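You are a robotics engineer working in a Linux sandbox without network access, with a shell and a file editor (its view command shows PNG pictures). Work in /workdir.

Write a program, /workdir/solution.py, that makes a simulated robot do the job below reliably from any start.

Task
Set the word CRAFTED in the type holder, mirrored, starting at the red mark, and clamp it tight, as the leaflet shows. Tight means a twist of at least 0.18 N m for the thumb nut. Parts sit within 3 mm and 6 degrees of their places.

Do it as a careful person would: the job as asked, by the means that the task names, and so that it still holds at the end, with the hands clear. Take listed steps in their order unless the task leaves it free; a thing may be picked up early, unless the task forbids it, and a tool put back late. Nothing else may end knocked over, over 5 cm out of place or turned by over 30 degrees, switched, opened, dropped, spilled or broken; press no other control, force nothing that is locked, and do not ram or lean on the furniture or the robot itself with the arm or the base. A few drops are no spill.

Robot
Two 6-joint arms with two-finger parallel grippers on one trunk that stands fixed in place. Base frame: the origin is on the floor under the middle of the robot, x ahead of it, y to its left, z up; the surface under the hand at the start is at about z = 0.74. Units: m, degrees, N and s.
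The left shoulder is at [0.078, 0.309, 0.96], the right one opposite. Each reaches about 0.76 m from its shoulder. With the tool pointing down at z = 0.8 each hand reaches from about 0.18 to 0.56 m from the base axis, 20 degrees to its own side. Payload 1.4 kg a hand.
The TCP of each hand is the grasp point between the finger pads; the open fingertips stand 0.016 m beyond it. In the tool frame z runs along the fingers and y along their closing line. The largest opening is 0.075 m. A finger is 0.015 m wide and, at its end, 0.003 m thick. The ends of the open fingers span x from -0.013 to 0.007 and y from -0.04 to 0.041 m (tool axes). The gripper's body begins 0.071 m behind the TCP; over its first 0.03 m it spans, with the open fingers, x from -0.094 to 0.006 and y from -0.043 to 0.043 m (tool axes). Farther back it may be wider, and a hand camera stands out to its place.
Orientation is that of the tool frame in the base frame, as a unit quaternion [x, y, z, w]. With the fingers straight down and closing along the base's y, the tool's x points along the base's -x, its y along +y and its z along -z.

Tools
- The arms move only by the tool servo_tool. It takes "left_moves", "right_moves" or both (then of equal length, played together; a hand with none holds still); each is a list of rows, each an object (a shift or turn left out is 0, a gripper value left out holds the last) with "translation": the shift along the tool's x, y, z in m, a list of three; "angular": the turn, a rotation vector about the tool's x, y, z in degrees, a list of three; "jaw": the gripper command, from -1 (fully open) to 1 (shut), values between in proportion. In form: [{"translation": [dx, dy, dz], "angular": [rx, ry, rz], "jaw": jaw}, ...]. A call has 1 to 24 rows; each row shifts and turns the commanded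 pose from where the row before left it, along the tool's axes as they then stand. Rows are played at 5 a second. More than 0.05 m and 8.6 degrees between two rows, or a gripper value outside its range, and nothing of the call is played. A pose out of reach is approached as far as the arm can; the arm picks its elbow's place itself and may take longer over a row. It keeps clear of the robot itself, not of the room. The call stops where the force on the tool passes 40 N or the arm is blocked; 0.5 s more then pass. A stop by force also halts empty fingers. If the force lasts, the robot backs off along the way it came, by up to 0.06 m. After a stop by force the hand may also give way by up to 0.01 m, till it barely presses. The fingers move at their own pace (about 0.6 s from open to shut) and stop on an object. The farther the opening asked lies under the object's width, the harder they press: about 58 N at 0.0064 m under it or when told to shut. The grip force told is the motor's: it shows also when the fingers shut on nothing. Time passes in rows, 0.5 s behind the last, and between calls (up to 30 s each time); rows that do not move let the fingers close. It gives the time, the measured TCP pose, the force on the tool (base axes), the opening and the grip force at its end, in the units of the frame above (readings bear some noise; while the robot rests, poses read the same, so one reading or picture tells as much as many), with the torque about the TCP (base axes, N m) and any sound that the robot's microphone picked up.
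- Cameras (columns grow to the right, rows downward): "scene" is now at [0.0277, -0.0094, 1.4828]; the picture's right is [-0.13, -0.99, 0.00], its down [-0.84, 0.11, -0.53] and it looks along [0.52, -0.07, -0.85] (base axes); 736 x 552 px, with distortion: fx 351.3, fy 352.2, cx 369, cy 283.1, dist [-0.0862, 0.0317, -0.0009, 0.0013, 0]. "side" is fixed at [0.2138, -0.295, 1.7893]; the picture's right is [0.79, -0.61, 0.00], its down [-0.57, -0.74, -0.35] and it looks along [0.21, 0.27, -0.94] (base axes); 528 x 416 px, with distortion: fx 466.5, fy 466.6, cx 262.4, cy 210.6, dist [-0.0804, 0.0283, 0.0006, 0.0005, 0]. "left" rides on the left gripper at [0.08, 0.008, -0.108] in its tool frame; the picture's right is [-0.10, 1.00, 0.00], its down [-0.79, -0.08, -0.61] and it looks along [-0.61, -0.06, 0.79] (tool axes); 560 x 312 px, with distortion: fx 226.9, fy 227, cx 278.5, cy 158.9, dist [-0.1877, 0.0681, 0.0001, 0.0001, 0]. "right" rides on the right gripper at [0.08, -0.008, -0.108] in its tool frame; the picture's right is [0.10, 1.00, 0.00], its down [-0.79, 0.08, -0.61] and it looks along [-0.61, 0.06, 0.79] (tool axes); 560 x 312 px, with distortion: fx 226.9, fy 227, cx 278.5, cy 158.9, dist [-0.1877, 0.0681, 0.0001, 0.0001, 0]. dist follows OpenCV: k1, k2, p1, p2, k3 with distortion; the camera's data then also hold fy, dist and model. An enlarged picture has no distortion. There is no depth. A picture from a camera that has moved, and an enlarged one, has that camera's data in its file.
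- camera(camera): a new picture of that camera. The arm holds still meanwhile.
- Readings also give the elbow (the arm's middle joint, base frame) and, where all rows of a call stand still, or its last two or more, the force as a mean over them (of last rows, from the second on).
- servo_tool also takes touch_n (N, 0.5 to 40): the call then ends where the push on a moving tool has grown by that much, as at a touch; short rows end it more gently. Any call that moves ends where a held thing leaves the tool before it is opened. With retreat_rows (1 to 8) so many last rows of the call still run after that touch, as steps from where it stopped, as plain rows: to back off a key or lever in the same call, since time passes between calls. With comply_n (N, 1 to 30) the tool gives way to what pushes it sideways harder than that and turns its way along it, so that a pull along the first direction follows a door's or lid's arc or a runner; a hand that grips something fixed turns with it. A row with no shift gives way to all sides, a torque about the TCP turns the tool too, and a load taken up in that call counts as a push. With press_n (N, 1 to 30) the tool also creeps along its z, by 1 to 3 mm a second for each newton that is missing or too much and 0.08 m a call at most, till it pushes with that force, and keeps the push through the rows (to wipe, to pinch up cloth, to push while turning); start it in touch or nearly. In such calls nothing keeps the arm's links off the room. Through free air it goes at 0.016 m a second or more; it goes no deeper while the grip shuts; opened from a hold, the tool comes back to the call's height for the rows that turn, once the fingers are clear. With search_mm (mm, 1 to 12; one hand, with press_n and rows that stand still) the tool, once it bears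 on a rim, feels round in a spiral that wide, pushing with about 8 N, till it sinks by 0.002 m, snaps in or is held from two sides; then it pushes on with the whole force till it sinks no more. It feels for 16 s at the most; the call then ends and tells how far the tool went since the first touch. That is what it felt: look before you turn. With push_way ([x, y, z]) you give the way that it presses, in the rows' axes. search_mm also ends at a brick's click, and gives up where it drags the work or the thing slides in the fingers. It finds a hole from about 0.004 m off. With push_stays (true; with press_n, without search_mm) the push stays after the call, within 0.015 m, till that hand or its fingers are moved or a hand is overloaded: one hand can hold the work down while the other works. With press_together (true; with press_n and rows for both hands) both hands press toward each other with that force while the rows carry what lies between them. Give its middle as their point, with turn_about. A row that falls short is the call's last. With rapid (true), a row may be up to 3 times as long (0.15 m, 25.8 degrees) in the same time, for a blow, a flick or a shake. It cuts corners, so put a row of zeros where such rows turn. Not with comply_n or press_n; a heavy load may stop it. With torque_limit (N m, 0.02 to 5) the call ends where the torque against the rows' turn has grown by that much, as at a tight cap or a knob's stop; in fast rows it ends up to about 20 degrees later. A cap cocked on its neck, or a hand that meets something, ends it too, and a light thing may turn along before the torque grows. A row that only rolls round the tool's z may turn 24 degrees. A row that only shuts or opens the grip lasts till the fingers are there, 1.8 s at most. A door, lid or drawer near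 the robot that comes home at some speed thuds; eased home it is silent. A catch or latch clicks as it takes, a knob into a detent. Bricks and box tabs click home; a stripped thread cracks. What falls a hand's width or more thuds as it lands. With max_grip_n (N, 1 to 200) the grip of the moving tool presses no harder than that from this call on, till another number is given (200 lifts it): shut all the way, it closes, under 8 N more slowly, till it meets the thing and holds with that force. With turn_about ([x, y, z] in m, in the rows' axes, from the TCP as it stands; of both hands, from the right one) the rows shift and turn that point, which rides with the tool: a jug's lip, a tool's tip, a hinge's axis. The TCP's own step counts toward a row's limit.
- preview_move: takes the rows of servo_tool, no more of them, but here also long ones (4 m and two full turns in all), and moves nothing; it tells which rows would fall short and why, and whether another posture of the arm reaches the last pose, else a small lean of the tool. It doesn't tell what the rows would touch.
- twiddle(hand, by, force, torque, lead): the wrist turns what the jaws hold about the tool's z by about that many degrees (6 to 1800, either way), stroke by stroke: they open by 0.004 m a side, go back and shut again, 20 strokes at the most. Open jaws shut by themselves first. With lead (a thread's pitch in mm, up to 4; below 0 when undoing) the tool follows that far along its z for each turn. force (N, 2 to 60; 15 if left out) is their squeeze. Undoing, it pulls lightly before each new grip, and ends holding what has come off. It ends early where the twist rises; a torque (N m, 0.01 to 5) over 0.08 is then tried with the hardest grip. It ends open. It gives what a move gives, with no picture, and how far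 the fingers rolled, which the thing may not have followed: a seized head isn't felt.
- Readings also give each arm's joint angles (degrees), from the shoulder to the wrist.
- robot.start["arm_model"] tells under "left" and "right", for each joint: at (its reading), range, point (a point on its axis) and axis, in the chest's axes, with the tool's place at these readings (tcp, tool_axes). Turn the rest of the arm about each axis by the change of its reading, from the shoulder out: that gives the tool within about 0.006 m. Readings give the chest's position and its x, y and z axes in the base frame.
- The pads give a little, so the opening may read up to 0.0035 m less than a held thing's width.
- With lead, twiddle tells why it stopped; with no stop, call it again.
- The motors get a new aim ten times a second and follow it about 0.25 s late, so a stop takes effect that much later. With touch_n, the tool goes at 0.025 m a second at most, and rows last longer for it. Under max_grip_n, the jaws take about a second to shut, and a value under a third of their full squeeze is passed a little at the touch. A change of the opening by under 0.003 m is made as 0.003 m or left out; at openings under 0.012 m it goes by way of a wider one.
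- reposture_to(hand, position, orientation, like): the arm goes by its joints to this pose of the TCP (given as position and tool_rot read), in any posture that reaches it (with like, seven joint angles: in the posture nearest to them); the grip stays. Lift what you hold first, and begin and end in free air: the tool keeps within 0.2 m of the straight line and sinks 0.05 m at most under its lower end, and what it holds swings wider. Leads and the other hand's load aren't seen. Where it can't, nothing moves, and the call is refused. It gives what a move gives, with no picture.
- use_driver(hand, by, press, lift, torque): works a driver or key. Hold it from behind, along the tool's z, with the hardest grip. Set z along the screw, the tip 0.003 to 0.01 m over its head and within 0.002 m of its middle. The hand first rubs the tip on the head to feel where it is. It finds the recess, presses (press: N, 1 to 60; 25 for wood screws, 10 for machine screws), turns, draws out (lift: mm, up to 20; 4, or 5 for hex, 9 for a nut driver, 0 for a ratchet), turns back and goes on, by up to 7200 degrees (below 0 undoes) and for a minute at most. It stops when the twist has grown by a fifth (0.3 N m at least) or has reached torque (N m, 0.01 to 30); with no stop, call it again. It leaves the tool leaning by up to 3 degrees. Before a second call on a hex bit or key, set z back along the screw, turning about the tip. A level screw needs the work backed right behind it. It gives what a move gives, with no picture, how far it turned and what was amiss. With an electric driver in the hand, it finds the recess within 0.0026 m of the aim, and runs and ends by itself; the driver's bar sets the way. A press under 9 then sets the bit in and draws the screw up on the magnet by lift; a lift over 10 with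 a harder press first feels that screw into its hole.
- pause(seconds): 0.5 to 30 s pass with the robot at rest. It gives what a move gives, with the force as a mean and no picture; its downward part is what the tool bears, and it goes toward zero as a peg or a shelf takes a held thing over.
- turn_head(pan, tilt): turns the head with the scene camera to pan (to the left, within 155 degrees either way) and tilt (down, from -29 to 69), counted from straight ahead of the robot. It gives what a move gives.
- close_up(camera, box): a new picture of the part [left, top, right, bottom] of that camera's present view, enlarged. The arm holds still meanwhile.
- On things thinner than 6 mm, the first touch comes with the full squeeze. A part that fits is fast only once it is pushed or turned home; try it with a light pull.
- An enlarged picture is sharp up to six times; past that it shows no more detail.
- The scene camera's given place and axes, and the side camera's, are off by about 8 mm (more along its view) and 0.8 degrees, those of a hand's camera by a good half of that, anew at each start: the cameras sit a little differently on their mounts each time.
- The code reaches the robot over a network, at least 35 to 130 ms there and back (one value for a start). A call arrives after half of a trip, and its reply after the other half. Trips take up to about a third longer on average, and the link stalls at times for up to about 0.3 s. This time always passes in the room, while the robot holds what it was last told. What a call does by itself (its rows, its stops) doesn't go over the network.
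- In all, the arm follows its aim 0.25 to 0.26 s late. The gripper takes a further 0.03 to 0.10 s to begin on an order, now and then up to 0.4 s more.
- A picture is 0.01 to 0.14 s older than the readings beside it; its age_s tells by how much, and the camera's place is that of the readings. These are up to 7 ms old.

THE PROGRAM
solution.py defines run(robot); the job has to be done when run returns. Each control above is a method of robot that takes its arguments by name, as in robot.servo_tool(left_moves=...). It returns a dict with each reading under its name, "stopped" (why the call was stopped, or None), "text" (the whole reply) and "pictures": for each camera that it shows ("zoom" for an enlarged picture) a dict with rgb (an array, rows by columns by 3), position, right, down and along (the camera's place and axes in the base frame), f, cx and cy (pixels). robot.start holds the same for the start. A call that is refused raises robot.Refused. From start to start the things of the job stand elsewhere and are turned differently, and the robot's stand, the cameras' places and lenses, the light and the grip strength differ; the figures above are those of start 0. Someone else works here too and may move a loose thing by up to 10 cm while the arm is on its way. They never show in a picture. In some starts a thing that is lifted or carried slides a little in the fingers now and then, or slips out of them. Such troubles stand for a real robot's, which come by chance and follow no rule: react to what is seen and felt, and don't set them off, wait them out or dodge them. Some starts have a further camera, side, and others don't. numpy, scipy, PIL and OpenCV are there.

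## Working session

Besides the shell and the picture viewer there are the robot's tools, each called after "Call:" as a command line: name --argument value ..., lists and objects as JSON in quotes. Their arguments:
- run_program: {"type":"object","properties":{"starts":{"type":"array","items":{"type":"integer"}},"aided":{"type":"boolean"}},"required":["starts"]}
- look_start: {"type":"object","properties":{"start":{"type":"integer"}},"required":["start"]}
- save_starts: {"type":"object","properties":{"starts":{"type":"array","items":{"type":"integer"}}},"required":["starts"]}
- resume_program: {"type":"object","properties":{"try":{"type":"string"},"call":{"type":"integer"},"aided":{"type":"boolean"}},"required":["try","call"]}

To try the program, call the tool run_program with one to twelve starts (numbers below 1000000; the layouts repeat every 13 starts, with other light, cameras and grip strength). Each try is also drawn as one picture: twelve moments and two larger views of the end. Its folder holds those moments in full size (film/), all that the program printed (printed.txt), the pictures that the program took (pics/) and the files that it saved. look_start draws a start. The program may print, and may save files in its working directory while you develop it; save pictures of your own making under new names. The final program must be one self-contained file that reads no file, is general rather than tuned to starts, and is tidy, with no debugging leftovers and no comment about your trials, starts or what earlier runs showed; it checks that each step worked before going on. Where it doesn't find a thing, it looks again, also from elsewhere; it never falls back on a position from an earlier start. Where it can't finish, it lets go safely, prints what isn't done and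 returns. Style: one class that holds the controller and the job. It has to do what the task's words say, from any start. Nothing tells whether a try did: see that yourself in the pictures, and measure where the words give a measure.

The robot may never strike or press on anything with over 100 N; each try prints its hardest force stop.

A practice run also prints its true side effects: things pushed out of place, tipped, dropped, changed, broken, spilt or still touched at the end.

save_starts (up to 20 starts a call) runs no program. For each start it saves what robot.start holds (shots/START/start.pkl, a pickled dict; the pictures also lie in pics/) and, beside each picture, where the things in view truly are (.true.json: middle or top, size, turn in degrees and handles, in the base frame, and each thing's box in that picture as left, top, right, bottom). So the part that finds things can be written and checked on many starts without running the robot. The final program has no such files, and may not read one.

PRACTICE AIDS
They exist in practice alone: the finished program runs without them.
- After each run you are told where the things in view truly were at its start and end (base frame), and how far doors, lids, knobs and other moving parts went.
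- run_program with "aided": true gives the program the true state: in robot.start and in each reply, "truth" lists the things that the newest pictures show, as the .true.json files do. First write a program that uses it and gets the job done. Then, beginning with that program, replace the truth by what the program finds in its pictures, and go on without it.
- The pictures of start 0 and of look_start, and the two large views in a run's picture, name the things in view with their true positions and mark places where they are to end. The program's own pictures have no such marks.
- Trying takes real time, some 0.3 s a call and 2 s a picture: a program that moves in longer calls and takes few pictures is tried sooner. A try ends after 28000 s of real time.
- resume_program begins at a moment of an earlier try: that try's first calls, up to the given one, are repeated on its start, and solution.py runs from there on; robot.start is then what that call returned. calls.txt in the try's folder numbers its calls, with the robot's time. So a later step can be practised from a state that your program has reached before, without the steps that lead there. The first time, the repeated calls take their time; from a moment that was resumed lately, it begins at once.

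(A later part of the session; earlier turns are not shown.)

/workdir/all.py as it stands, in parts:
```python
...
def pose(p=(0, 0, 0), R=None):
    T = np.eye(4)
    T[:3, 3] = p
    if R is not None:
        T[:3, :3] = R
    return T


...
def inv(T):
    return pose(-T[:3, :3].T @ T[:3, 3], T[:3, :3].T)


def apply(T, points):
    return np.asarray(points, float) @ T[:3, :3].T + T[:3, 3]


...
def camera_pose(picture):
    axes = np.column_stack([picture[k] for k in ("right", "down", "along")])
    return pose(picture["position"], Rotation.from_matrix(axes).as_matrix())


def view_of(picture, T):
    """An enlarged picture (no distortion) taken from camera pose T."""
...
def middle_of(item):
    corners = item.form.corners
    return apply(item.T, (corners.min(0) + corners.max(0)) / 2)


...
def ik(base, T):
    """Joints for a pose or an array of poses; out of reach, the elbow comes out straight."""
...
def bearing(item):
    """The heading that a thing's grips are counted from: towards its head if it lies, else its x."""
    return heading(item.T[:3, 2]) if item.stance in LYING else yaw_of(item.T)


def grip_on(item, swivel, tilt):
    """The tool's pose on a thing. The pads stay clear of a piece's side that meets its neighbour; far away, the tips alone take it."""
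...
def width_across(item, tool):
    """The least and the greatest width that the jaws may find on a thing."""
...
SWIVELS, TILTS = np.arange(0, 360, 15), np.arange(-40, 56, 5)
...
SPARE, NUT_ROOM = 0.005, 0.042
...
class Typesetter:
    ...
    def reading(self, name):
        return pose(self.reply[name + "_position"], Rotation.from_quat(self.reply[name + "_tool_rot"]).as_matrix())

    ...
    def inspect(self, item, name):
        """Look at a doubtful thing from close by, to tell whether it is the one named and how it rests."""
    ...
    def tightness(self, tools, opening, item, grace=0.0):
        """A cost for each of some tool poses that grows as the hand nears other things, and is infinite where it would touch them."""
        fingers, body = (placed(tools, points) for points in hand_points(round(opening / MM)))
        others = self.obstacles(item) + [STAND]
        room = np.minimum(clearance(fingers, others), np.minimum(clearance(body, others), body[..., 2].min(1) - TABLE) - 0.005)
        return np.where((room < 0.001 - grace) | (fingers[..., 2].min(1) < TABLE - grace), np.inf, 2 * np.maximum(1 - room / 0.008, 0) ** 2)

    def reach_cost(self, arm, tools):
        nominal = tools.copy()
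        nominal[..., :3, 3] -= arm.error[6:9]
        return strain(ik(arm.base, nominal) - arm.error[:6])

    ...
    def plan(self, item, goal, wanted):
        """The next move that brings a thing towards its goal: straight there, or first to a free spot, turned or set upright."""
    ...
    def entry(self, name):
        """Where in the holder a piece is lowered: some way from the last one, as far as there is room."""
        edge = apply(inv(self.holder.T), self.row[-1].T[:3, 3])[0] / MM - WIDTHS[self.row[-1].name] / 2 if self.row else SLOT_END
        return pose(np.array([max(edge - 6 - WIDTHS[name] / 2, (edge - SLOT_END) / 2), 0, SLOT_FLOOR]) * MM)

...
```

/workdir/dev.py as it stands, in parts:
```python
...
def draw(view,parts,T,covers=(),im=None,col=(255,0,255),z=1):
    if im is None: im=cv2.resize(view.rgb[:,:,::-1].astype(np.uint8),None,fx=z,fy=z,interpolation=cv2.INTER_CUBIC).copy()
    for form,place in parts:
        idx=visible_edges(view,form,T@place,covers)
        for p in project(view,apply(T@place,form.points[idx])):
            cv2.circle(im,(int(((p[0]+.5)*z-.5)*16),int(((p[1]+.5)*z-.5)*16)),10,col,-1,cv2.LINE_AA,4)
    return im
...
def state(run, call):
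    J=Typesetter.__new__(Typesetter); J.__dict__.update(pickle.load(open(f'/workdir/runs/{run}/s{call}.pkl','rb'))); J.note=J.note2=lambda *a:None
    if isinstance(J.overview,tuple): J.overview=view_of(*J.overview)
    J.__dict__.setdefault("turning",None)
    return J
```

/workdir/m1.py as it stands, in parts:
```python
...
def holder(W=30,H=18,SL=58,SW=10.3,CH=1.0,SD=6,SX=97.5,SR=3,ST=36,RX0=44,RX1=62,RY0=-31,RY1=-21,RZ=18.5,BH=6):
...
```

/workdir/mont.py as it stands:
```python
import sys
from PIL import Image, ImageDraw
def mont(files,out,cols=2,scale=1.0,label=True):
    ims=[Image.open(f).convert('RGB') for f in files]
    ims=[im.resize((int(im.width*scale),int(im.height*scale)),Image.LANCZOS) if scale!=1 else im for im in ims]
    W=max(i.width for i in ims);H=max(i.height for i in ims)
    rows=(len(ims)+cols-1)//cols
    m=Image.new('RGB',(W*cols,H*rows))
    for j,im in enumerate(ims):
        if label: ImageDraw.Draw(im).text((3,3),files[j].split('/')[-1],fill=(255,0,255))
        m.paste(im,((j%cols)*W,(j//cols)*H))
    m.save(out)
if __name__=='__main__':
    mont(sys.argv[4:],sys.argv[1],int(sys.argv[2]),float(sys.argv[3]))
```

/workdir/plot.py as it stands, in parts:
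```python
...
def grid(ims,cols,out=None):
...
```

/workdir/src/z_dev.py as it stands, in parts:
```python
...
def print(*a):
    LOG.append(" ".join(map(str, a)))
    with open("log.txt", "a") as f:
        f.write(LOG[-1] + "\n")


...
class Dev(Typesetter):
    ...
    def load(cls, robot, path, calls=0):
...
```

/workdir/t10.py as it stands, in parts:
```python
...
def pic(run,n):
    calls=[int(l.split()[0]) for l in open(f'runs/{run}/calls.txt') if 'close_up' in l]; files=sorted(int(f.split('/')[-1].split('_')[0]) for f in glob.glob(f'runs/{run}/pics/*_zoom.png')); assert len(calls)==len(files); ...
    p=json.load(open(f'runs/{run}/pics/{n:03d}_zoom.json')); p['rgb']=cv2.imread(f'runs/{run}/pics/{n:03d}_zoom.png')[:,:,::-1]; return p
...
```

View /tmp/m.png

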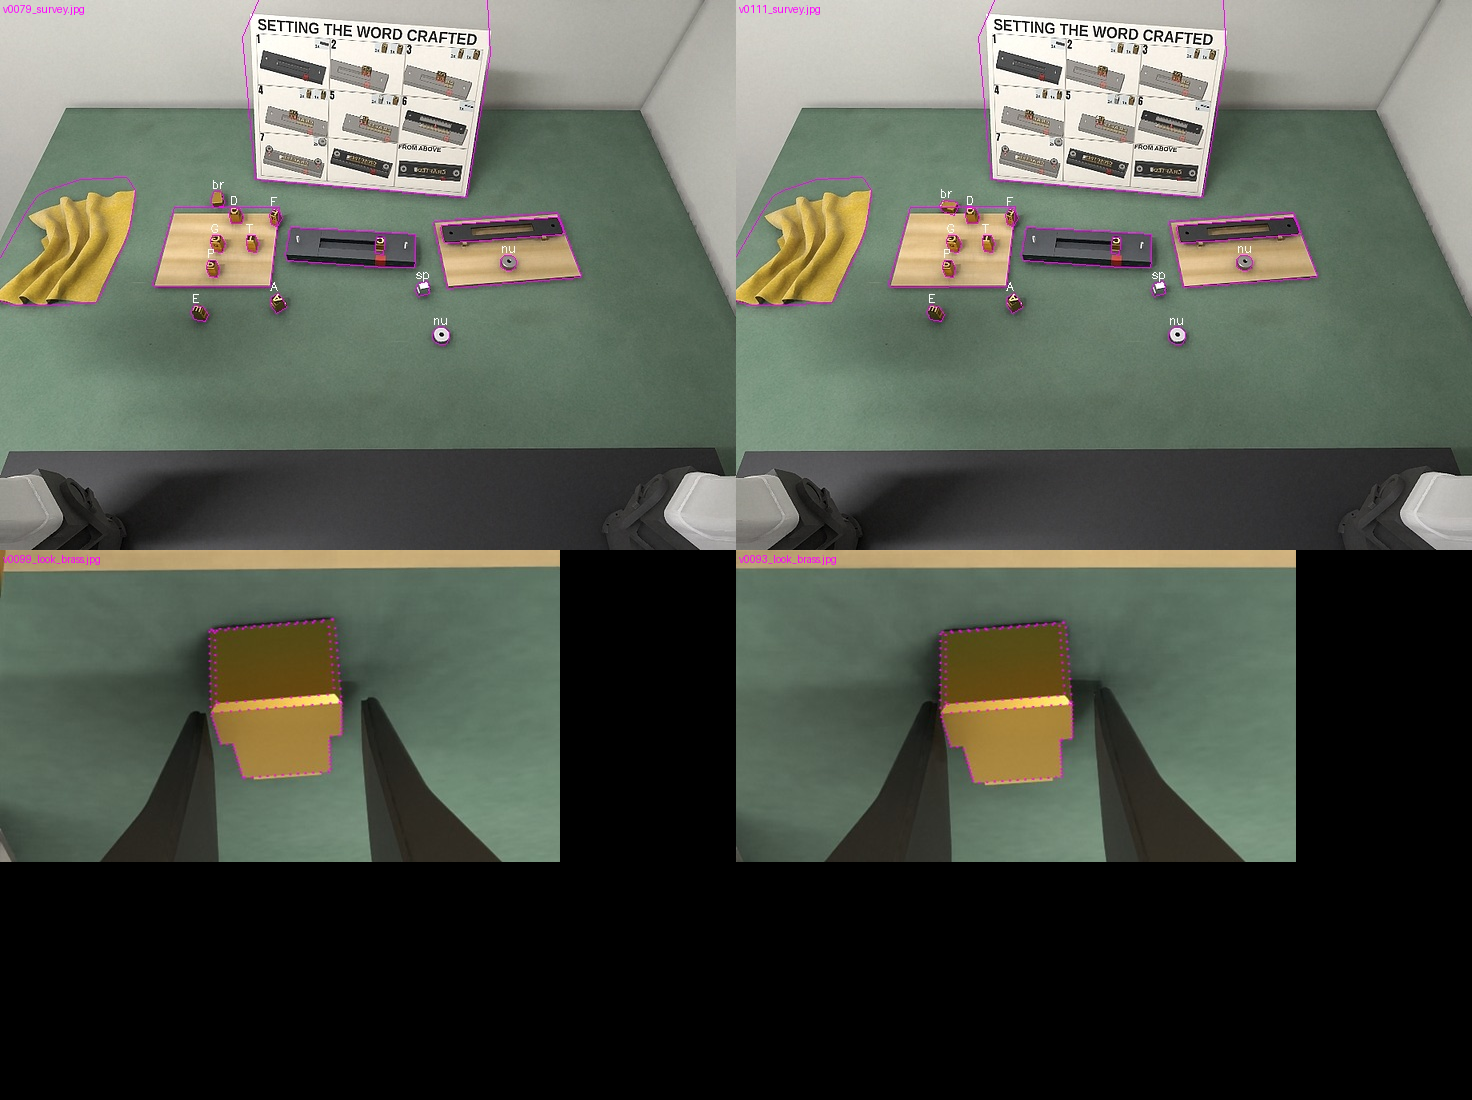

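```bash
cd /workdir; cat > /tmp/d1.py <<'E'
import sys; sys.path.insert(0,'/workdir')
from dev import *
from t10 import pic
J=state('026_start21',111)
it=[i for i in J.loose if i.name=='brass'][0]
m=J.plan(it,J.holder.T@J.entry('R'),True); print(m)
print(open('runs/026_start21/calls.txt').read()[:0])
E
python3 /tmp/d1.py; sed -n 100,120p runs/026_start21/calls.txt | cut -c1-200; cat t10.py; ls runs/026_start21/pics | tail -50 | tr '\n' ' '
```

```text
namespace(arm=namespace(name='left', base=array([0.06  , 0.3   , 0.9599]), outward=np.float64(1.0), read=array([ 40.2026,  -5.9269, 104.3292,  73.1925,  -0.3955,   0.0699]), slack=array([-0.185,  0.   ,  0.   ,  0.   ,  0.175, -0.12 ]), goal=array([ 40.,  -5., 105.,  73.,   0.,   0.]), aim=array([[-0.7603, -0.6428,  0.0934,  0.2395],
       [-0.638 ,  0.766 ,  0.0783,  0.4506],
       [-0.1219,  0.    , -0.9925,  0.9956],
       [ 0.    ,  0.    ,  0.    ,  1.    ]]), way=array([0., 0., 0., 0., 0., 0.]), lag=array([ 0.3616,  2.1279, -0.003 ,  0.8517,  0.9269,  0.7764]), error=array([ 0.921 ,  0.4884, -0.2262,  0.4926, -1.4546,  0.2442,  0.0105,  0.0087,  0.002 ,  0.0001,  0.0002,  0.0002, -0.0002,  0.0001,  0.    ]), doubt=array([[ 0.2085, -0.0249, -0.0864,  0.1339, -0.1066,  0.1148, -0.0003, -0.0015, -0.0005,  0.0003, -0.0004, -0.    , -0.    , -0.0002,  0.    ],
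       [-0.0249,  0.6727, -0.4351, -0.2311, -0.0035, -0.0065, -0.001 ,  0.0004,  0.0035,  0.0003, -0.0001,  0.0004, -0.0001,  0.0002,  0.0001],
       [-0.0864, -0.4351,  1.1738, -0.709 ,  0.0364, -0.0516,  0.0019,  0.0005,  0.0012, -0.0004,  0.0002,  0.0001,  0.0001,  0.0001, -0.    ],
       [ 0.1339, -0.2311, -0.709 ,  1.1638, -0.0597,  0.1513, -0.0001, -0.0013, -0.0045,  0.0004, -0.0001, -0.0003, -0.0001, -0.0009,  0.0001],
       [-0.1066, -0.0035,  0.0364, -0.0597,  0.2845, -0.1228,  0.    ,  0.0003,  0.0001, -0.0001,  0.    , -0.0001, -0.0005,  0.0002, -0.0003],
       [ 0.1148, -0.0065, -0.0516,  0.1513, -0.1228,  0.4072,  0.0001, -0.001 , -0.0001,  0.0003, -0.0002, -0.    , -0.0003, -0.0004,  0.0007],
       [-0.0003, -0.001 ,  0.0019, -0.0001,  0.    ,  0.0001,  0.    ,  0.    , -0.    , -0.    ,  0.    ,  0.    ,  0.    , -0.    ,  0.    ],
       [-0.0015,  0.0004,  0.0005, -0.0013,  0.0003, -0.001 ,  0.    ,  0.    ,  0.    , -0.    , -0.    ,  0.    ,  0.    ,  0.    ,  0.    ],
       [-0.0005,  0.0035,  0.0012, -0.0045,  0.0001, -0.0001, -0.    ,  0.    ,  0.    ,  0.    , -0.    ,  0.    , -0.    ,  0.    ,  0.    ],
       [ 0.0003,  0.0003, -0.0004,  0.0004, -0.0001,  0.0003, -0.    , -0.    ,  0.    ,  0.    , -0.    ,  0.    , -0.    , -0.    , -0.    ],
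       [-0.0004, -0.0001,  0.0002, -0.0001,  0.    , -0.0002,  0.    , -0.    , -0.    , -0.    ,  0.    , -0.    , -0.    ,  0.    ,  0.    ],
       [-0.    ,  0.0004,  0.0001, -0.0003, -0.0001, -0.    ,  0.    ,  0.    ,  0.    ,  0.    , -0.    ,  0.    ,  0.    , -0.    ,  0.    ],
       [-0.    , -0.0001,  0.0001, -0.0001, -0.0005, -0.0003,  0.    ,  0.    , -0.    , -0.    , -0.    ,  0.    ,  0.0001,  0.    ,  0.    ],
       [-0.0002,  0.0002,  0.0001, -0.0009,  0.0002, -0.0004, -0.    ,  0.    ,  0.    , -0.    ,  0.    , -0.    ,  0.    ,  0.0001, -0.    ],
       [ 0.    ,  0.0001, -0.    ,  0.0001, -0.0003,  0.0007,  0.    ,  0.    ,  0.    , -0.    ,  0.    ,  0.    ,  0.    , -0.    ,  0.0001]]), looked_from=array([-2.9791, 70.9602, 45.3446, 33.8804,  6.5699, -8.2402]), eye=array([[-0.0961, -0.7815, -0.6164,  0.0778],
       [ 0.9954, -0.0747, -0.0604,  0.005 ],
       [ 0.0012, -0.6194,  0.7851, -0.1039],
       [ 0.    ,  0.    ,  0.    ,  1.    ]]), opening=0.01, held=None, hold=array([[ 0.4879,  0.0006, -0.8729,  0.0194],
       [-0.0012,  1.    ,  0.    , -0.    ],
       [ 0.8729,  0.001 ,  0.4879, -0.0008],
       [ 0.    ,  0.    ,  0.    ,  1.    ]]), hold_known=False, refuge=array([[-0.0008, -0.1336,  0.991 ,  0.6475],
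       [ 0.0086,  0.991 ,  0.1336,  0.2954],
       [-1.    ,  0.0087,  0.0003,  0.7471],
       [ 0.    ,  0.    ,  0.    ,  1.    ]]), parked=True, calibrated=True), grip=array([[ 0.4258, -0.0005,  0.9048, -0.0118],
       [ 0.9048,  0.    , -0.4258,  0.0045],
       [ 0.0002,  1.    ,  0.0005,  0.0148],
       [ 0.    ,  0.    ,  0.    ,  1.    ]]), rest=array([[ 0.0021,  0.7071,  0.7071,  0.2781],
       [ 0.0029,  0.7071, -0.7071,  0.0919],
       [-1.    ,  0.0035, -0.0005,  0.7473],
       [ 0.    ,  0.    ,  0.    ,  1.    ]]))

100 201.1 s servo_tool
101 201.9 s servo_tool
102 203.5 s servo_tool
103 205.8 s servo_tool
104 206.6 s servo_tool
105 208.8 s servo_tool
106 210.6 s servo_tool
107 213.8 s servo_tool
108 214.6 s reposture_to
109 214.7 s close_up
110 214.9 s close_up
111 215.4 s close_up
112 220.9 s servo_tool
113 224.5 s servo_tool
114 224.6 s close_up
115 235.3 s servo_tool
116 236.1 s reposture_to
117 236.2 s close_up
118 236.4 s close_up
119 240.0 s servo_tool
120 243.6 s servo_tool
from dev import *
def pic(run,n):
    calls=[int(l.split()[0]) for l in open(f'runs/{run}/calls.txt') if 'close_up' in l]; files=sorted(int(f.split('/')[-1].split('_')[0]) for f in glob.glob(f'runs/{run}/pics/*_zoom.png')); assert len(calls)==len(files); n=files[calls.index(n)]
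    p=json.load(open(f'runs/{run}/pics/{n:03d}_zoom.json')); p['rgb']=cv2.imread(f'runs/{run}/pics/{n:03d}_zoom.png')[:,:,::-1]; return p
if __name__=='__main__':
  ims=[]
  for s,n in((544,547),(551,554),(558,564),(568,571)):
    J=state('021_start2',s); arm=J.arms[1]; p=pic('021_start2',n)
    st=pickle.load(open('shots/2/start.pkl','rb')); J.reply=st
    eye0=inv(J.reading('right'))@camera_pose(st['pictures']['right'])
    arm.read=ik(arm.base,camera_pose(p)@inv(eye0)); arm.opening=0.042
    J.zoom=lambda c,eye,pt,t:view_of(p,eye)
    v=J.glance(arm,None,2); item=J.holder
    H=J.error_map(arm,item); spread=item.doubt+H@arm.doubt@H.T; t0=time.time()
    f=locate(v,J.assembly(),item.T,4*spread,J.covers(arm,item),0.018)
    print(n,round(f.support,2),f.count,gap(item.T,f.T),round(time.time()-t0,1))
    ims.append(draw(v,[(J.assembly(),pose())],f.T,J.covers(arm,item)))
  grid(ims,2,'pics/m.png')
165_zoom.json 165_zoom.png 169_zoom.json 169_zoom.png 170_zoom.json 170_zoom.png 171_zoom.json 171_zoom.png 172_zoom.json 172_zoom.png 175_zoom.json 175_zoom.png 179_zoom.json 179_zoom.png 180_zoom.json 180_zoom.png 181_zoom.json 181_zoom.png 182_zoom.json 182_zoom.png 185_zoom.json 185_zoom.png 189_zoom.json 189_zoom.png 190_zoom.json 190_zoom.png 191_zoom.json 191_zoom.png 192_zoom.json 192_zoom.png 195_zoom.json 195_zoom.png 199_zoom.json 199_zoom.png 200_zoom.json 200_zoom.png 201_zoom.json 201_zoom.png 204_zoom.json 204_zoom.png 208_zoom.json 208_zoom.png 209_zoom.json 209_zoom.png 210_zoom.json 210_zoom.png 213_zoom.json 213_zoom.png 217_zoom.json 217_zoom.png 
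```

```bash
cd /workdir; cat > /tmp/d1.py <<'E'
import sys; sys.path.insert(0,'/workdir')
from dev import *
from t10 import pic
st=pickle.load(open('shots/0/start.pkl','rb'))
ims=[]
for s,n in ((111,114),(118,121),(125,128)):
    J=state('026_start21',s)
    calls=[int(l.split()[0]) for l in open('runs/026_start21/calls.txt') if 'close_up' in l]
    n=[c for c in calls if c>s][0]
    p=pic('026_start21',n); arm=J.arms[0]
    it=[i for i in J.loose if i.name=='brass'][0]
    J.reply=st
    eye0=inv(J.reading('left'))@camera_pose(st['pictures']['left'])
    def hover(a,q,jaw=None):
        a.read=ik(a.base,camera_pose(p)@inv(eye0)); a.opening=0.075
    J.hover=hover; J.zoom=lambda c,eye,pt,t:(ims.append(view_of(p,eye)),ims[-1])[1]
    J.inspect(it,'R')
    f=J.loose[-1]
    print(s,n,f.name,f.stance,middle_of(f),bearing(f),apply(f.T,f.form.corners)[:,2].min(),f.T[2,:3],f.support, 'survey',middle_of(it))
    ims[-1]=draw(ims[-1],[(f.form,pose())],f.T)
    print(J.plan(f,J.holder.T@J.entry('R'),True) is None)
    for sw in (270,285):
        tools=np.array([grip_on(f,sw,t) for t in TILTS])
        r=J.reach_cost(J.arms[0],tools); ti=J.tightness(tools,width_across(f,tools[0])[1]+2*SPARE,f)
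        print(sw,[(int(t),round(float(a),1),round(float(b),1)) for t,a,b in zip(TILTS,r,ti) if np.isfinite(a)])
grid(ims,2,'/tmp/m.png')
E
python3 /tmp/d1.py
```

```text
111 114 brass side [0.6427 0.3014 0.7479] 72.44112314747372 0.7400940487953221 [-0.9999 -0.0035  0.0157] 0.8367283804636465 survey [0.6399 0.3002 0.7532]
True
270 [(20, 2.0, inf), (25, 0.0, inf), (30, 0.0, inf), (35, 0.0, inf), (40, 0.0, inf), (45, 0.0, inf), (50, 0.0, inf), (55, 0.0, inf)]
285 [(20, 1.5, inf), (25, 0.0, inf), (30, 0.0, inf), (35, 0.0, inf), (40, 0.0, inf), (45, 0.0, inf), (50, 0.0, inf), (55, 0.0, inf)]
118 121 brass side [0.6381 0.304  0.7492] 73.44453247915557 0.7412518003995263 [-0.9997  0.0157  0.0202] 0.7209000018435507 survey [0.6423 0.3039 0.7471]
True
270 [(20, 1.0, inf), (25, 0.0, inf), (30, 0.0, inf), (35, 0.0, inf), (40, 0.0, inf), (45, 0.0, inf), (50, 0.0, inf), (55, 0.0, inf)]
285 [(20, 0.7, inf), (25, 0.0, inf), (30, 0.0, inf), (35, 0.0, inf), (40, 0.0, inf), (45, 0.0, inf), (50, 0.0, inf), (55, 0.0, inf)]
125 128 brass side [0.6422 0.3001 0.7461] 72.37207106998777 0.7383543502511941 [-0.9999  0.004   0.0133] 0.8061554842946717 survey [0.6388 0.3065 0.7494]
True
270 [(20, 1.8, inf), (25, 0.0, inf), (30, 0.0, inf), (35, 0.0, inf), (40, 0.0, inf), (45, 0.0, inf), (50, 0.0, inf), (55, 0.0, inf)]
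285 [(20, 1.4, inf), (25, 0.0, inf), (30, 0.0, inf), (35, 0.0, inf), (40, 0.0, inf), (45, 0.0, inf), (50, 0.0, inf), (55, 0.0, inf)]
```

View /tmp/m.png

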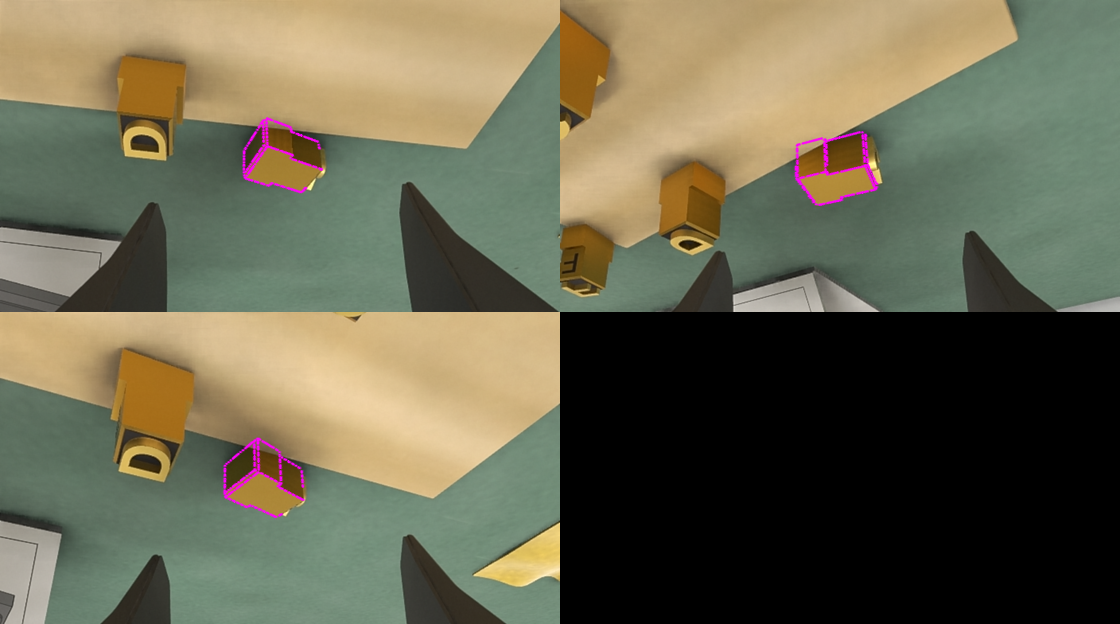

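```bash
cd /workdir; for s in 14 16 20 23; do echo == $s; grep -v "EXTRA close_up" runs/026_start$s/log.txt | grep -B7 -A1 "^\[.*\] opening" | grep -v " row \| survey " | cut -c1-170; done
```

```text
== 14
[159 t317] lowered -0.0009
[169 t331] advance F upright left direct [-21.0, 73.0, 41.0, 44.0, -39.0, 67.0]
[173 t344] face F F 0.7543 2.0061
[178 t358] MOVED brass letter f [-4.  0.  0.]
[178 t358] take F [ 0.1  1.5 -0.4]
[179 t361] opening 0.0189 0.016 0.016
Looking again, as the grip on the F is wrong.
== 16
[286 t569] line_up T [-0.  -0.4 14.6 -0.2  0.   0. ]
[287 t571] lowered -0.0007
[297 t583] advance E upright right direct [43.0, 69.0, 44.0, 41.0, 7.0, -14.0]
[300 t593] face E E 0.5304 0.6022
[307 t615] take E [0.7 0.6 0.5]
[308 t618] opening 0.0187 0.016 0.016
Looking again, as the grip on the E is wrong.
[316 t628] advance E upright right direct [43.0, 67.0, 47.0, 38.0, 8.0, -14.0]
[320 t642] face E E 0.4918 6.9452
[325 t656] take E [-0.1 -0.4  0.5]
[326 t659] opening 0.0189 0.016 0.016
Looking again, as the grip on the E is wrong.
== 20
[42 t74] advance C upright left (array([ 0.35, -0.04]), 150) [-5.0, 56.0, 70.0, 58.0, 13.0, -89.0]
[45 t81] face C C 0.7738 0.5508
[48 t88] take C [ 0.4  0.4 -1. ]
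[49 t90] opening 0.0189 0.016 0.016
Looking again, as the grip on the C is wrong.
== 23
[319 t664] line_up T [-0.5  0.4 14.9 -0.5  0.6 -0.1]
[320 t667] lowered -0.0009
[330 t682] advance E upright right direct [60.0, 72.0, 44.0, 40.0, -40.0, 62.0]
[334 t693] face E E 0.7326 -2.0237
[337 t700] take E [ 0.1 -0.1 -0.5]
[338 t703] opening 0.0188 0.016 0.016
Looking again, as the grip on the E is wrong.
```

```bash
cd /workdir; for s in 13 18 17; do echo == $s; grep -v "EXTRA close_up" runs/026_start$s/log.txt | grep -B8 -A3 "^Looking again" | grep -v " row \| twists\| stroke " | cut -c1-170; done
```

```text
== 13
[375 t771] line_up spacer [ 0.2  1.2 16.3  0.1  0.2 -0.3]
[379 t782] line_up spacer [-0.6 -1.  15.5  0.   0.2 -0. ]
[380 t785] lowered 0.0004
[389 t798] survey 6 []
[389 t798] advance plate upright right direct [-4.0, 67.0, 47.0, 63.0, -15.0, 86.0]
[394 t810] take plate [ 0.4 -1.3 -0. ]
[405 t840] line_up plate [ 0.1 -1.9 16.6 -0.3  0.5  0.1]
Looking again, as the plate can't be set the way it is held.
[419 t866] survey 6 []
[419 t866] advance plate upright right direct [-4.0, 66.0, 49.0, 62.0, -14.0, 86.0]
[425 t882] take plate [-1.3 -0.9 -1.5]
--
Looking again, as the nut doesn't get tight.
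[980 t1921] stud 1 0.69 25.7
[980 t1921] stud -1 0.69 25.7
[981 t1921] survey 2 []
== 18
[334 t644] survey 8 []
[334 t644] advance D upright right (array([ 0.35, -0.  ]), 135) [24.0, 74.0, 43.0, 18.0, 21.0, -23.0]
[337 t653] face D D 0.9407 -3.4448
[342 t668] take D [-1.8 -2.1  2.4]
[349 t693] MOVED brass letter d [0. 3. 0.]
[349 t693] look r D ok 0.47 311 item [ 8.6  6.7  1.4 -3.2  1.4 -0.7] tool [-0.1 -0.1 -0.4  0.1 -0.   0. ]
[349 t693] take D [-6.6 -6.3  1.2]
Looking again, as the right arm doesn't reach that far.
[354 t700] survey 8 []
[354 t700] advance D upright right (array([0.35, 0.04]), 135) [25.0, 76.0, 38.0, 21.0, 18.0, -21.0]
[358 t714] face D D 0.9629 -2.6329
--
[483 t1039] lowered 0.0111
[488 t1051] line_up spacer [ 0.9 -1.4 30.4 -0.4 -0.3  0. ]
[492 t1066] line_up spacer [-0.6  0.5 16.4  0.1  0.3 -0. ]
[493 t1072] lowered 0.0099
[496 t1077] line_up spacer [ 0.7  0.1 34.1 -0.1  0.2  0. ]
[499 t1089] line_up spacer [ 0.6  1.2 15.7  0.1  0.2 -0.2]
[502 t1100] line_up spacer [-0.5  0.3 13.7  0.   0.1 -0.2]
[503 t1106] lowered 0.0103
Looking again, as the spacer doesn't go into the slot.
[518 t1126] survey 7 []
[518 t1126] advance spacer upright right direct [37.0, 38.0, 101.0, 26.0, 2.0, -18.0]
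--
[877 t2131] look r holder ok 0.52 743 item [-0.3 -0.6 -0.2 -0.   0.1  0.6] tool [ 0.8  0.8  2.4  0.  -0.5 -0.1]
[882 t2150] look r holder ok 0.52 797 item [ 0.3  0.3  0.2  0.  -0.1 -0.4] tool [-0.9 -0.6 -2.6 -0.1  0.6  0.1]
[885 t2161] look r holder ok 0.52 759 item [-0.4 -0.9 -0.1  0.   0.   0.3] tool [ 0.7  1.   1.8 -0.1 -0.3  0. ]
[890 t2180] look r holder ok 0.5 810 item [-0.5 -0.2  0.  -0.   0.1 -0.1] tool [ 0.8  0.4  0.5  0.3 -0.5  0.1]
[895 t2199] look r holder ok 0.49 792 item [ 0.9  0.4  0.1  0.  -0.1 -0.3] tool [-1.2 -0.5 -1.6 -0.2  0.5 -0. ]
[897 t2206] look r holder ok 0.52 782 item [-0.  -0.4 -0.1 -0.   0.   0.4] tool [ 0.3  0.6  1.2  0.2 -0.3 -0.1]
[897 t2206] heights [31.4, 31.2, 31.3, 30.8, 30.4, 29.8, 29.3, 28.4, 28.5, 28.0]
[899 t2212] opening 0.0
Looking again, as the grip on the nut is wrong.
[906 t2222] stud 1 0.68 25.4
[906 t2222] stud -1 0.67 27.5
[906 t2222] survey 2 []
== 17
[253 t485] face E E 0.948 -2.6135
[259 t503] take E [0.1 0.4 0.6]
[270 t525] line_up E [-0.2  0.5 13.4  0.2  0.2  0.1]
[271 t528] lowered -0.0006
[280 t541] survey 8 [('brass', 's', 0.74)]
[283 t549] advance brass side left (array([0.35, 0.1 ]), -95) [-20.0, 72.0, 49.0, 25.0, 33.0, -36.0]
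[286 t562] look l brass FAIL 0.29 267 item [0. 0. 0. 0. 0. 0.] tool [0. 0. 0. 0. 0. 0.]
Looking again, as the brass isn't where it was.
[291 t568] survey 8 [('brass', 's', 0.63)]
[294 t578] advance brass side left (array([0.32, 0.18]), -166) [-10.0, 72.0, 49.0, 19.0, 5.0, -3.0]
[300 t599] take brass [1.5 0.3 0.6]
--
Looking again, as the nut doesn't get tight.
[953 t1768] stud 1 0.6 25.2
[953 t1768] stud -1 0.64 25.5
[953 t1768] survey 2 []
```

```bash
cd /workdir; python3 mont.py /tmp/m.png 2 1.0 runs/026_start14/v0178_look_F.jpg runs/026_start16/v0307_look_E.jpg runs/026_start20/v0048_look_C.jpg runs/026_start23/v0337_look_E.jpg runs/026_start18/v0342_look_D.jpg runs/026_start18/v0349_look_D.jpg; grep -n "" runs/026_start18/log.txt | grep -v "EXTRA close_up" | sed -n '/spacer upright/,/advance plate/p' | cut -c1-150 | head -70
```

```text
87:[414 t846] advance spacer upright right (array([ 0.38, -0.08]), 60) [-16.0, 72.0, 46.0, 13.0, 9.0, -9.0]
88:[425 t882] take spacer [2.6 0.6 4.9]
89:[427 t886] take spacer [-0.1 -0.2 -1.6]
90:[434 t910] take spacer [-0.3  0.7  0.4]
91:[439 t920] held spacer ok 0.76 [ 3.9 -0.4 -3.2 -0.2 10.5 -1.5]
92:[449 t937] row spacer 0.39 -2.7 -1.8
93:[450 t937] survey 7 []
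94:[450 t937] advance spacer upright right direct [37.0, 38.0, 102.0, 25.0, 2.0, -19.0]
95:[456 t955] take spacer [ 0.9 -0.2  1.1]
96:[466 t977] line_up spacer [ 2.1 -1.2 31.4 -0.3 -0.6  0.1]
97:[468 t985] line_up spacer [ 0.8  0.1 31.2 -0.1 -0.4  0.1]
98:[473 t1003] line_up spacer [-1.1  1.8 17.   0.5  0.3  0. ]
99:[475 t1011] line_up spacer [ 0.7 -0.2 15.3 -0.1 -0.1 -0.1]
100:[476 t1017] lowered 0.0109
101:[479 t1022] line_up spacer [-0.4 -1.1 32.3 -0.2  0.2 -0. ]
102:[482 t1033] line_up spacer [ 0.1  0.9 15.1  0.1  0.2 -0.1]
103:[483 t1039] lowered 0.0111
104:[488 t1051] line_up spacer [ 0.9 -1.4 30.4 -0.4 -0.3  0. ]
105:[492 t1066] line_up spacer [-0.6  0.5 16.4  0.1  0.3 -0. ]
106:[493 t1072] lowered 0.0099
107:[496 t1077] line_up spacer [ 0.7  0.1 34.1 -0.1  0.2  0. ]
108:[499 t1089] line_up spacer [ 0.6  1.2 15.7  0.1  0.2 -0.2]
109:[502 t1100] line_up spacer [-0.5  0.3 13.7  0.   0.1 -0.2]
110:[503 t1106] lowered 0.0103
111:Looking again, as the spacer doesn't go into the slot.
112:[517 t1126] row spacer 0.35 -2.9 -1.3
113:[518 t1126] survey 7 []
114:[518 t1126] advance spacer upright right direct [37.0, 38.0, 101.0, 26.0, 2.0, -18.0]
115:[524 t1144] take spacer [0.6 0.4 1.6]
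116:[526 t1148] take spacer [-1.3 -0.9  0.9]
117:[535 t1166] line_up spacer [-0.2  0.1 32.3  0.3 -0.1 -0.1]
118:[538 t1177] line_up spacer [ 0.1  0.3 14.6 -0.1  0.1 -0. ]
119:[539 t1183] lowered 0.0104
120:[544 t1195] line_up spacer [ 0.2 -0.8 33.6  0.  -0.3  0.1]
121:[547 t1205] line_up spacer [ 0.3  0.3 16.4  0.   0.2 -0.2]
122:[548 t1211] lowered -0.0009
123:[557 t1223] row spacer 0.7 -1.9 -0.3
124:[557 t1223] survey 6 []
125:[557 t1223] advance plate upright right direct [-9.0, 62.0, 58.0, 53.0, -16.0, 81.0]
```

View /tmp/m.png

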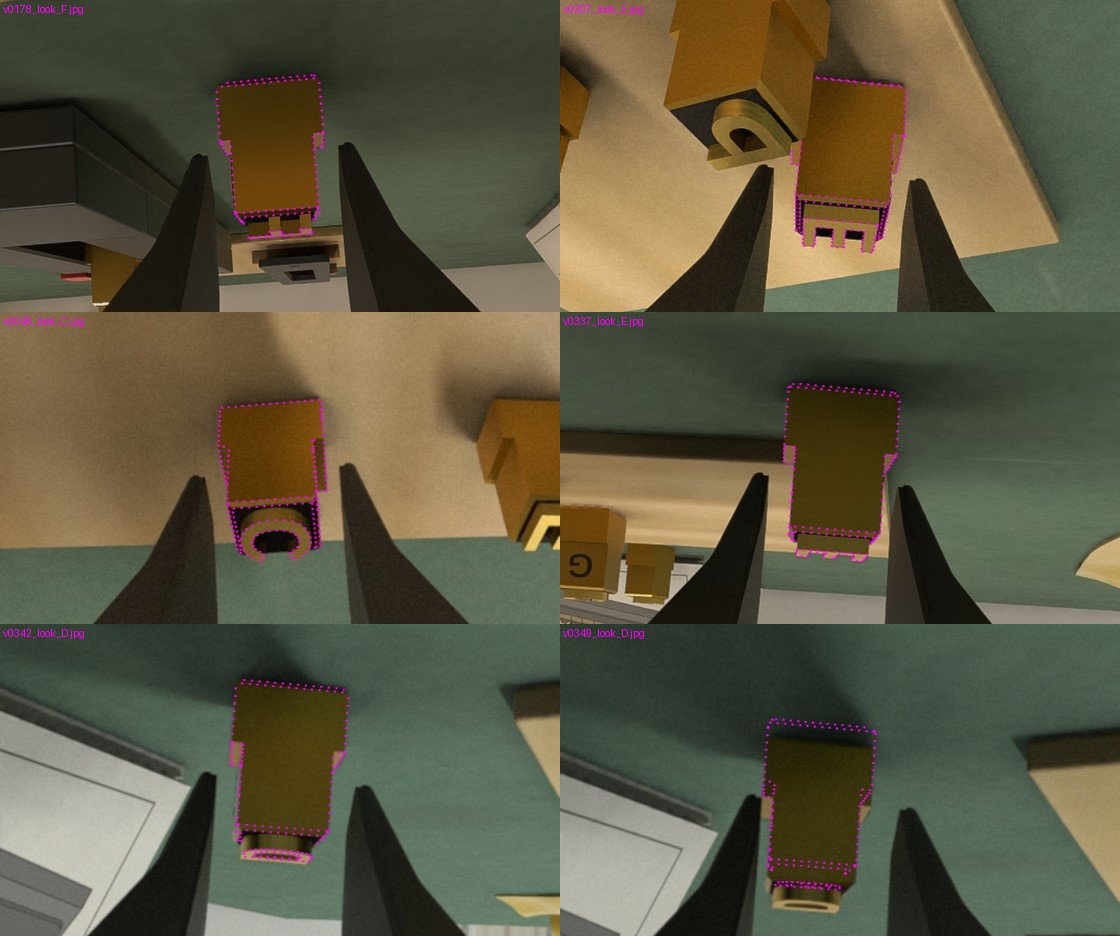

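```bash
cd /workdir; for s in 13 14 15 16 17 18 19 20 23; do echo == $s; grep " row " runs/026_start$s/log.txt | awk '{printf "%s(%s %s) ", $4,$6,$7}'; echo; grep " end " runs/026_start$s/log.txt; grep -c "lowered 0.0[01][0-9]" runs/026_start$s/log.txt;  grep " lowered" runs/026_start$s/log.txt | grep -v nut| awk '{printf "%s ", $4}'; echo; done
```

```text
== 13
C(-0.1 0.1) R(-0.1 0.1) A(-0.9 0.0) F(-1.2 0.0) T(-0.5 0.1) E(-1.3 -0.1) D(-1.6 -0.0) spacer(-2.7 -0.7) spacer(-1.1 -0.1) 
[1041 t2042] end c(51,0,25) r(36,0,25) a(20,1,25) f(5,0,25) t(-8,0,25) e(-21,0,25) d(-35,1,25) spacer(-50,2,23) plate(-0,1,24) nut(-97,2,31) nut(97,0,31)
5
-0.0014 0.0011 -0.0006 0.0005 0.0003 -0.0008 -0.0006 0.0004 0.0019 
== 14
C(0.2 0.1) R(-0.1 0.0) A(-0.9 -0.3) F(-0.9 -0.3) T(-0.8 0.1) E(-1.4 -0.4) D(-1.5 0.0) spacer(-3.4 -1.0) spacer(-0.5 -0.0) 
[984 t1901] end c(51,0,25) r(36,0,25) a(20,1,25) f(5,1,25) t(-8,1,25) e(-21,1,25) d(-35,1,25) spacer(-49,1,22) plate(0,1,24) nut(97,1,31) nut(-97,1,31)
4
-0.0008 0.0008 -0.0009 -0.0005 -0.001 0.0014 -0.0003 0.0007 0.0007 
== 15
C(-0.1 -0.4) R(0.1 0.1) A(-0.7 -0.3) F(-0.6 -0.3) T(-0.3 -0.3) E(-0.4 -0.4) D(-0.7 -0.3) spacer(-1.8 -0.4) spacer(-1.8 -1.2) spacer(-0.9 -0.4) 
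[1089 t1962] end c(51,1,25) r(36,1,25) a(20,0,25) f(5,0,25) t(-8,1,25) e(-21,1,25) d(-35,0,25) spacer(-50,0,22) plate(-0,1,24) nut(-97,0,31) nut(97,1,31)
4
-0.0 -0.0002 0.0002 -0.0007 -0.0001 -0.0001 0.0003 0.0105 0.0 0.0017 
== 16
C(-0.2 -0.1) R(-0.5 -0.5) A(-0.8 -0.2) F(-1.0 -0.3) T(-0.7 -0.3) E(-2.4 -0.5) D(-1.3 0.0) spacer(-1.5 -0.8) spacer(-0.8 -0.1) 
[1057 t1942] end c(51,1,25) r(36,0,25) a(20,1,25) f(5,0,25) t(-8,1,25) e(-21,0,25) d(-36,-0,25) spacer(-50,0,22) plate(-0,1,24) nut(97,1,31) nut(-97,-0,31)
7
0.0007 0.0008 0.0003 -0.0004 0.011 -0.0007 -0.0003 -0.0009 0.0101 -0.0005 0.0106 0.0008 
== 17
C(-0.3 -0.1) R(-0.4 -0.0) A(-0.7 -0.1) F(-1.2 -0.4) T(-1.0 0.0) E(-1.1 -0.5) D(-1.4 -0.0) spacer(-3.9 -0.9) spacer(-0.9 -0.3) 
[1006 t1861] end c(51,1,25) r(36,0,25) a(19,1,25) f(5,0,25) t(-8,1,25) e(-21,0,25) d(-35,1,25) spacer(-49,1,22) plate(0,0,24) nut(-97,0,31) nut(97,1,31)
5
-0.0004 -0.0003 0.0001 0.0106 -0.0007 -0.0002 -0.0006 -0.001 0.0108 0.0111 -0.0002 0.0019 
== 18
C(-0.4 -0.3) R(-0.2 -0.2) A(-0.5 -0.1) F(-1.3 -0.2) T(-0.7 -0.4) E(-0.5 -0.1) D(-0.4 -0.2) spacer(-2.9 -1.3) spacer(-2.7 -1.8) spacer(-2.9 -1.3) spacer(-1.9 -0.3) 
[1078 t2490] end c(50,1,25) r(36,1,25) a(19,1,25) f(5,0,25) t(-8,1,25) e(-22,1,25) d(-36,1,25) spacer(-51,0,23) plate(-1,1,24) nut(-97,1,31) nut(97,1,31)
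10
-0.0007 -0.0007 0.0112 0.0001 -0.0002 -0.0022 -0.0007 -0.0008 0.0109 0.0111 0.0099 0.0103 0.0104 -0.0009 0.0088 0.0082 0.0005 
== 19
C(-1.0 -0.1) R(0.1 -0.1) A(-0.3 -0.4) F(-0.9 -0.6) T(-0.1 -0.4) E(-0.9 -0.5) D(-0.8 -0.1) spacer(-3.5 -1.8) spacer(-2.7 -0.7) 
[1073 t2178] end c(51,1,25) r(36,1,25) a(20,1,25) f(5,1,25) t(-8,2,25) e(-21,1,25) d(-36,2,25) spacer(-52,1,22) plate(-0,2,24) nut(-97,3,31) nut(97,0,31)
8
0.001 0.0009 0.0006 -0.0028 0.0005 0.0112 -0.0009 -0.0006 0.0101 -0.0005 0.0076 0.0002 
== 20
C(0.1 0.1) R(-0.1 0.0) A(-0.7 -0.4) F(-0.6 0.0) T(-0.4 0.0) E(-1.2 -0.4) D(-1.3 0.1) spacer(-4.1 -0.9) spacer(-0.7 -0.3) 
[1031 t2047] end c(51,1,25) r(36,1,25) a(20,1,25) f(5,1,25) t(-8,1,25) e(-21,1,25) d(-36,1,25) spacer(-50,1,22) plate(-1,1,24) nut(-97,1,31) nut(97,1,31)
5
0.0002 0.0006 -0.0005 -0.0001 0.0109 0.0001 -0.0 -0.0007 -0.0005 0.0019 
== 23
C(-0.3 -0.1) R(-0.4 -0.3) A(-0.8 -0.3) F(-1.1 -0.2) T(-0.8 -0.1) E(-1.3 -0.5) D(-1.9 -0.2) D(-0.8 -0.2) spacer(-1.2 -1.2) spacer(-0.6 -0.6) 
[1046 t2132] end c(50,1,25) r(36,1,25) a(19,1,25) f(5,1,25) t(-8,1,25) e(-22,1,25) d(-36,1,25) spacer(-50,2,22) plate(0,1,24) nut(-97,2,31) nut(97,1,31)
5
0.0006 -0.0003 -0.0013 0.011 -0.0007 -0.0009 -0.0006 -0.0018 0.0103 -0.0009 -0.0011 0.0095 0.002 
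```

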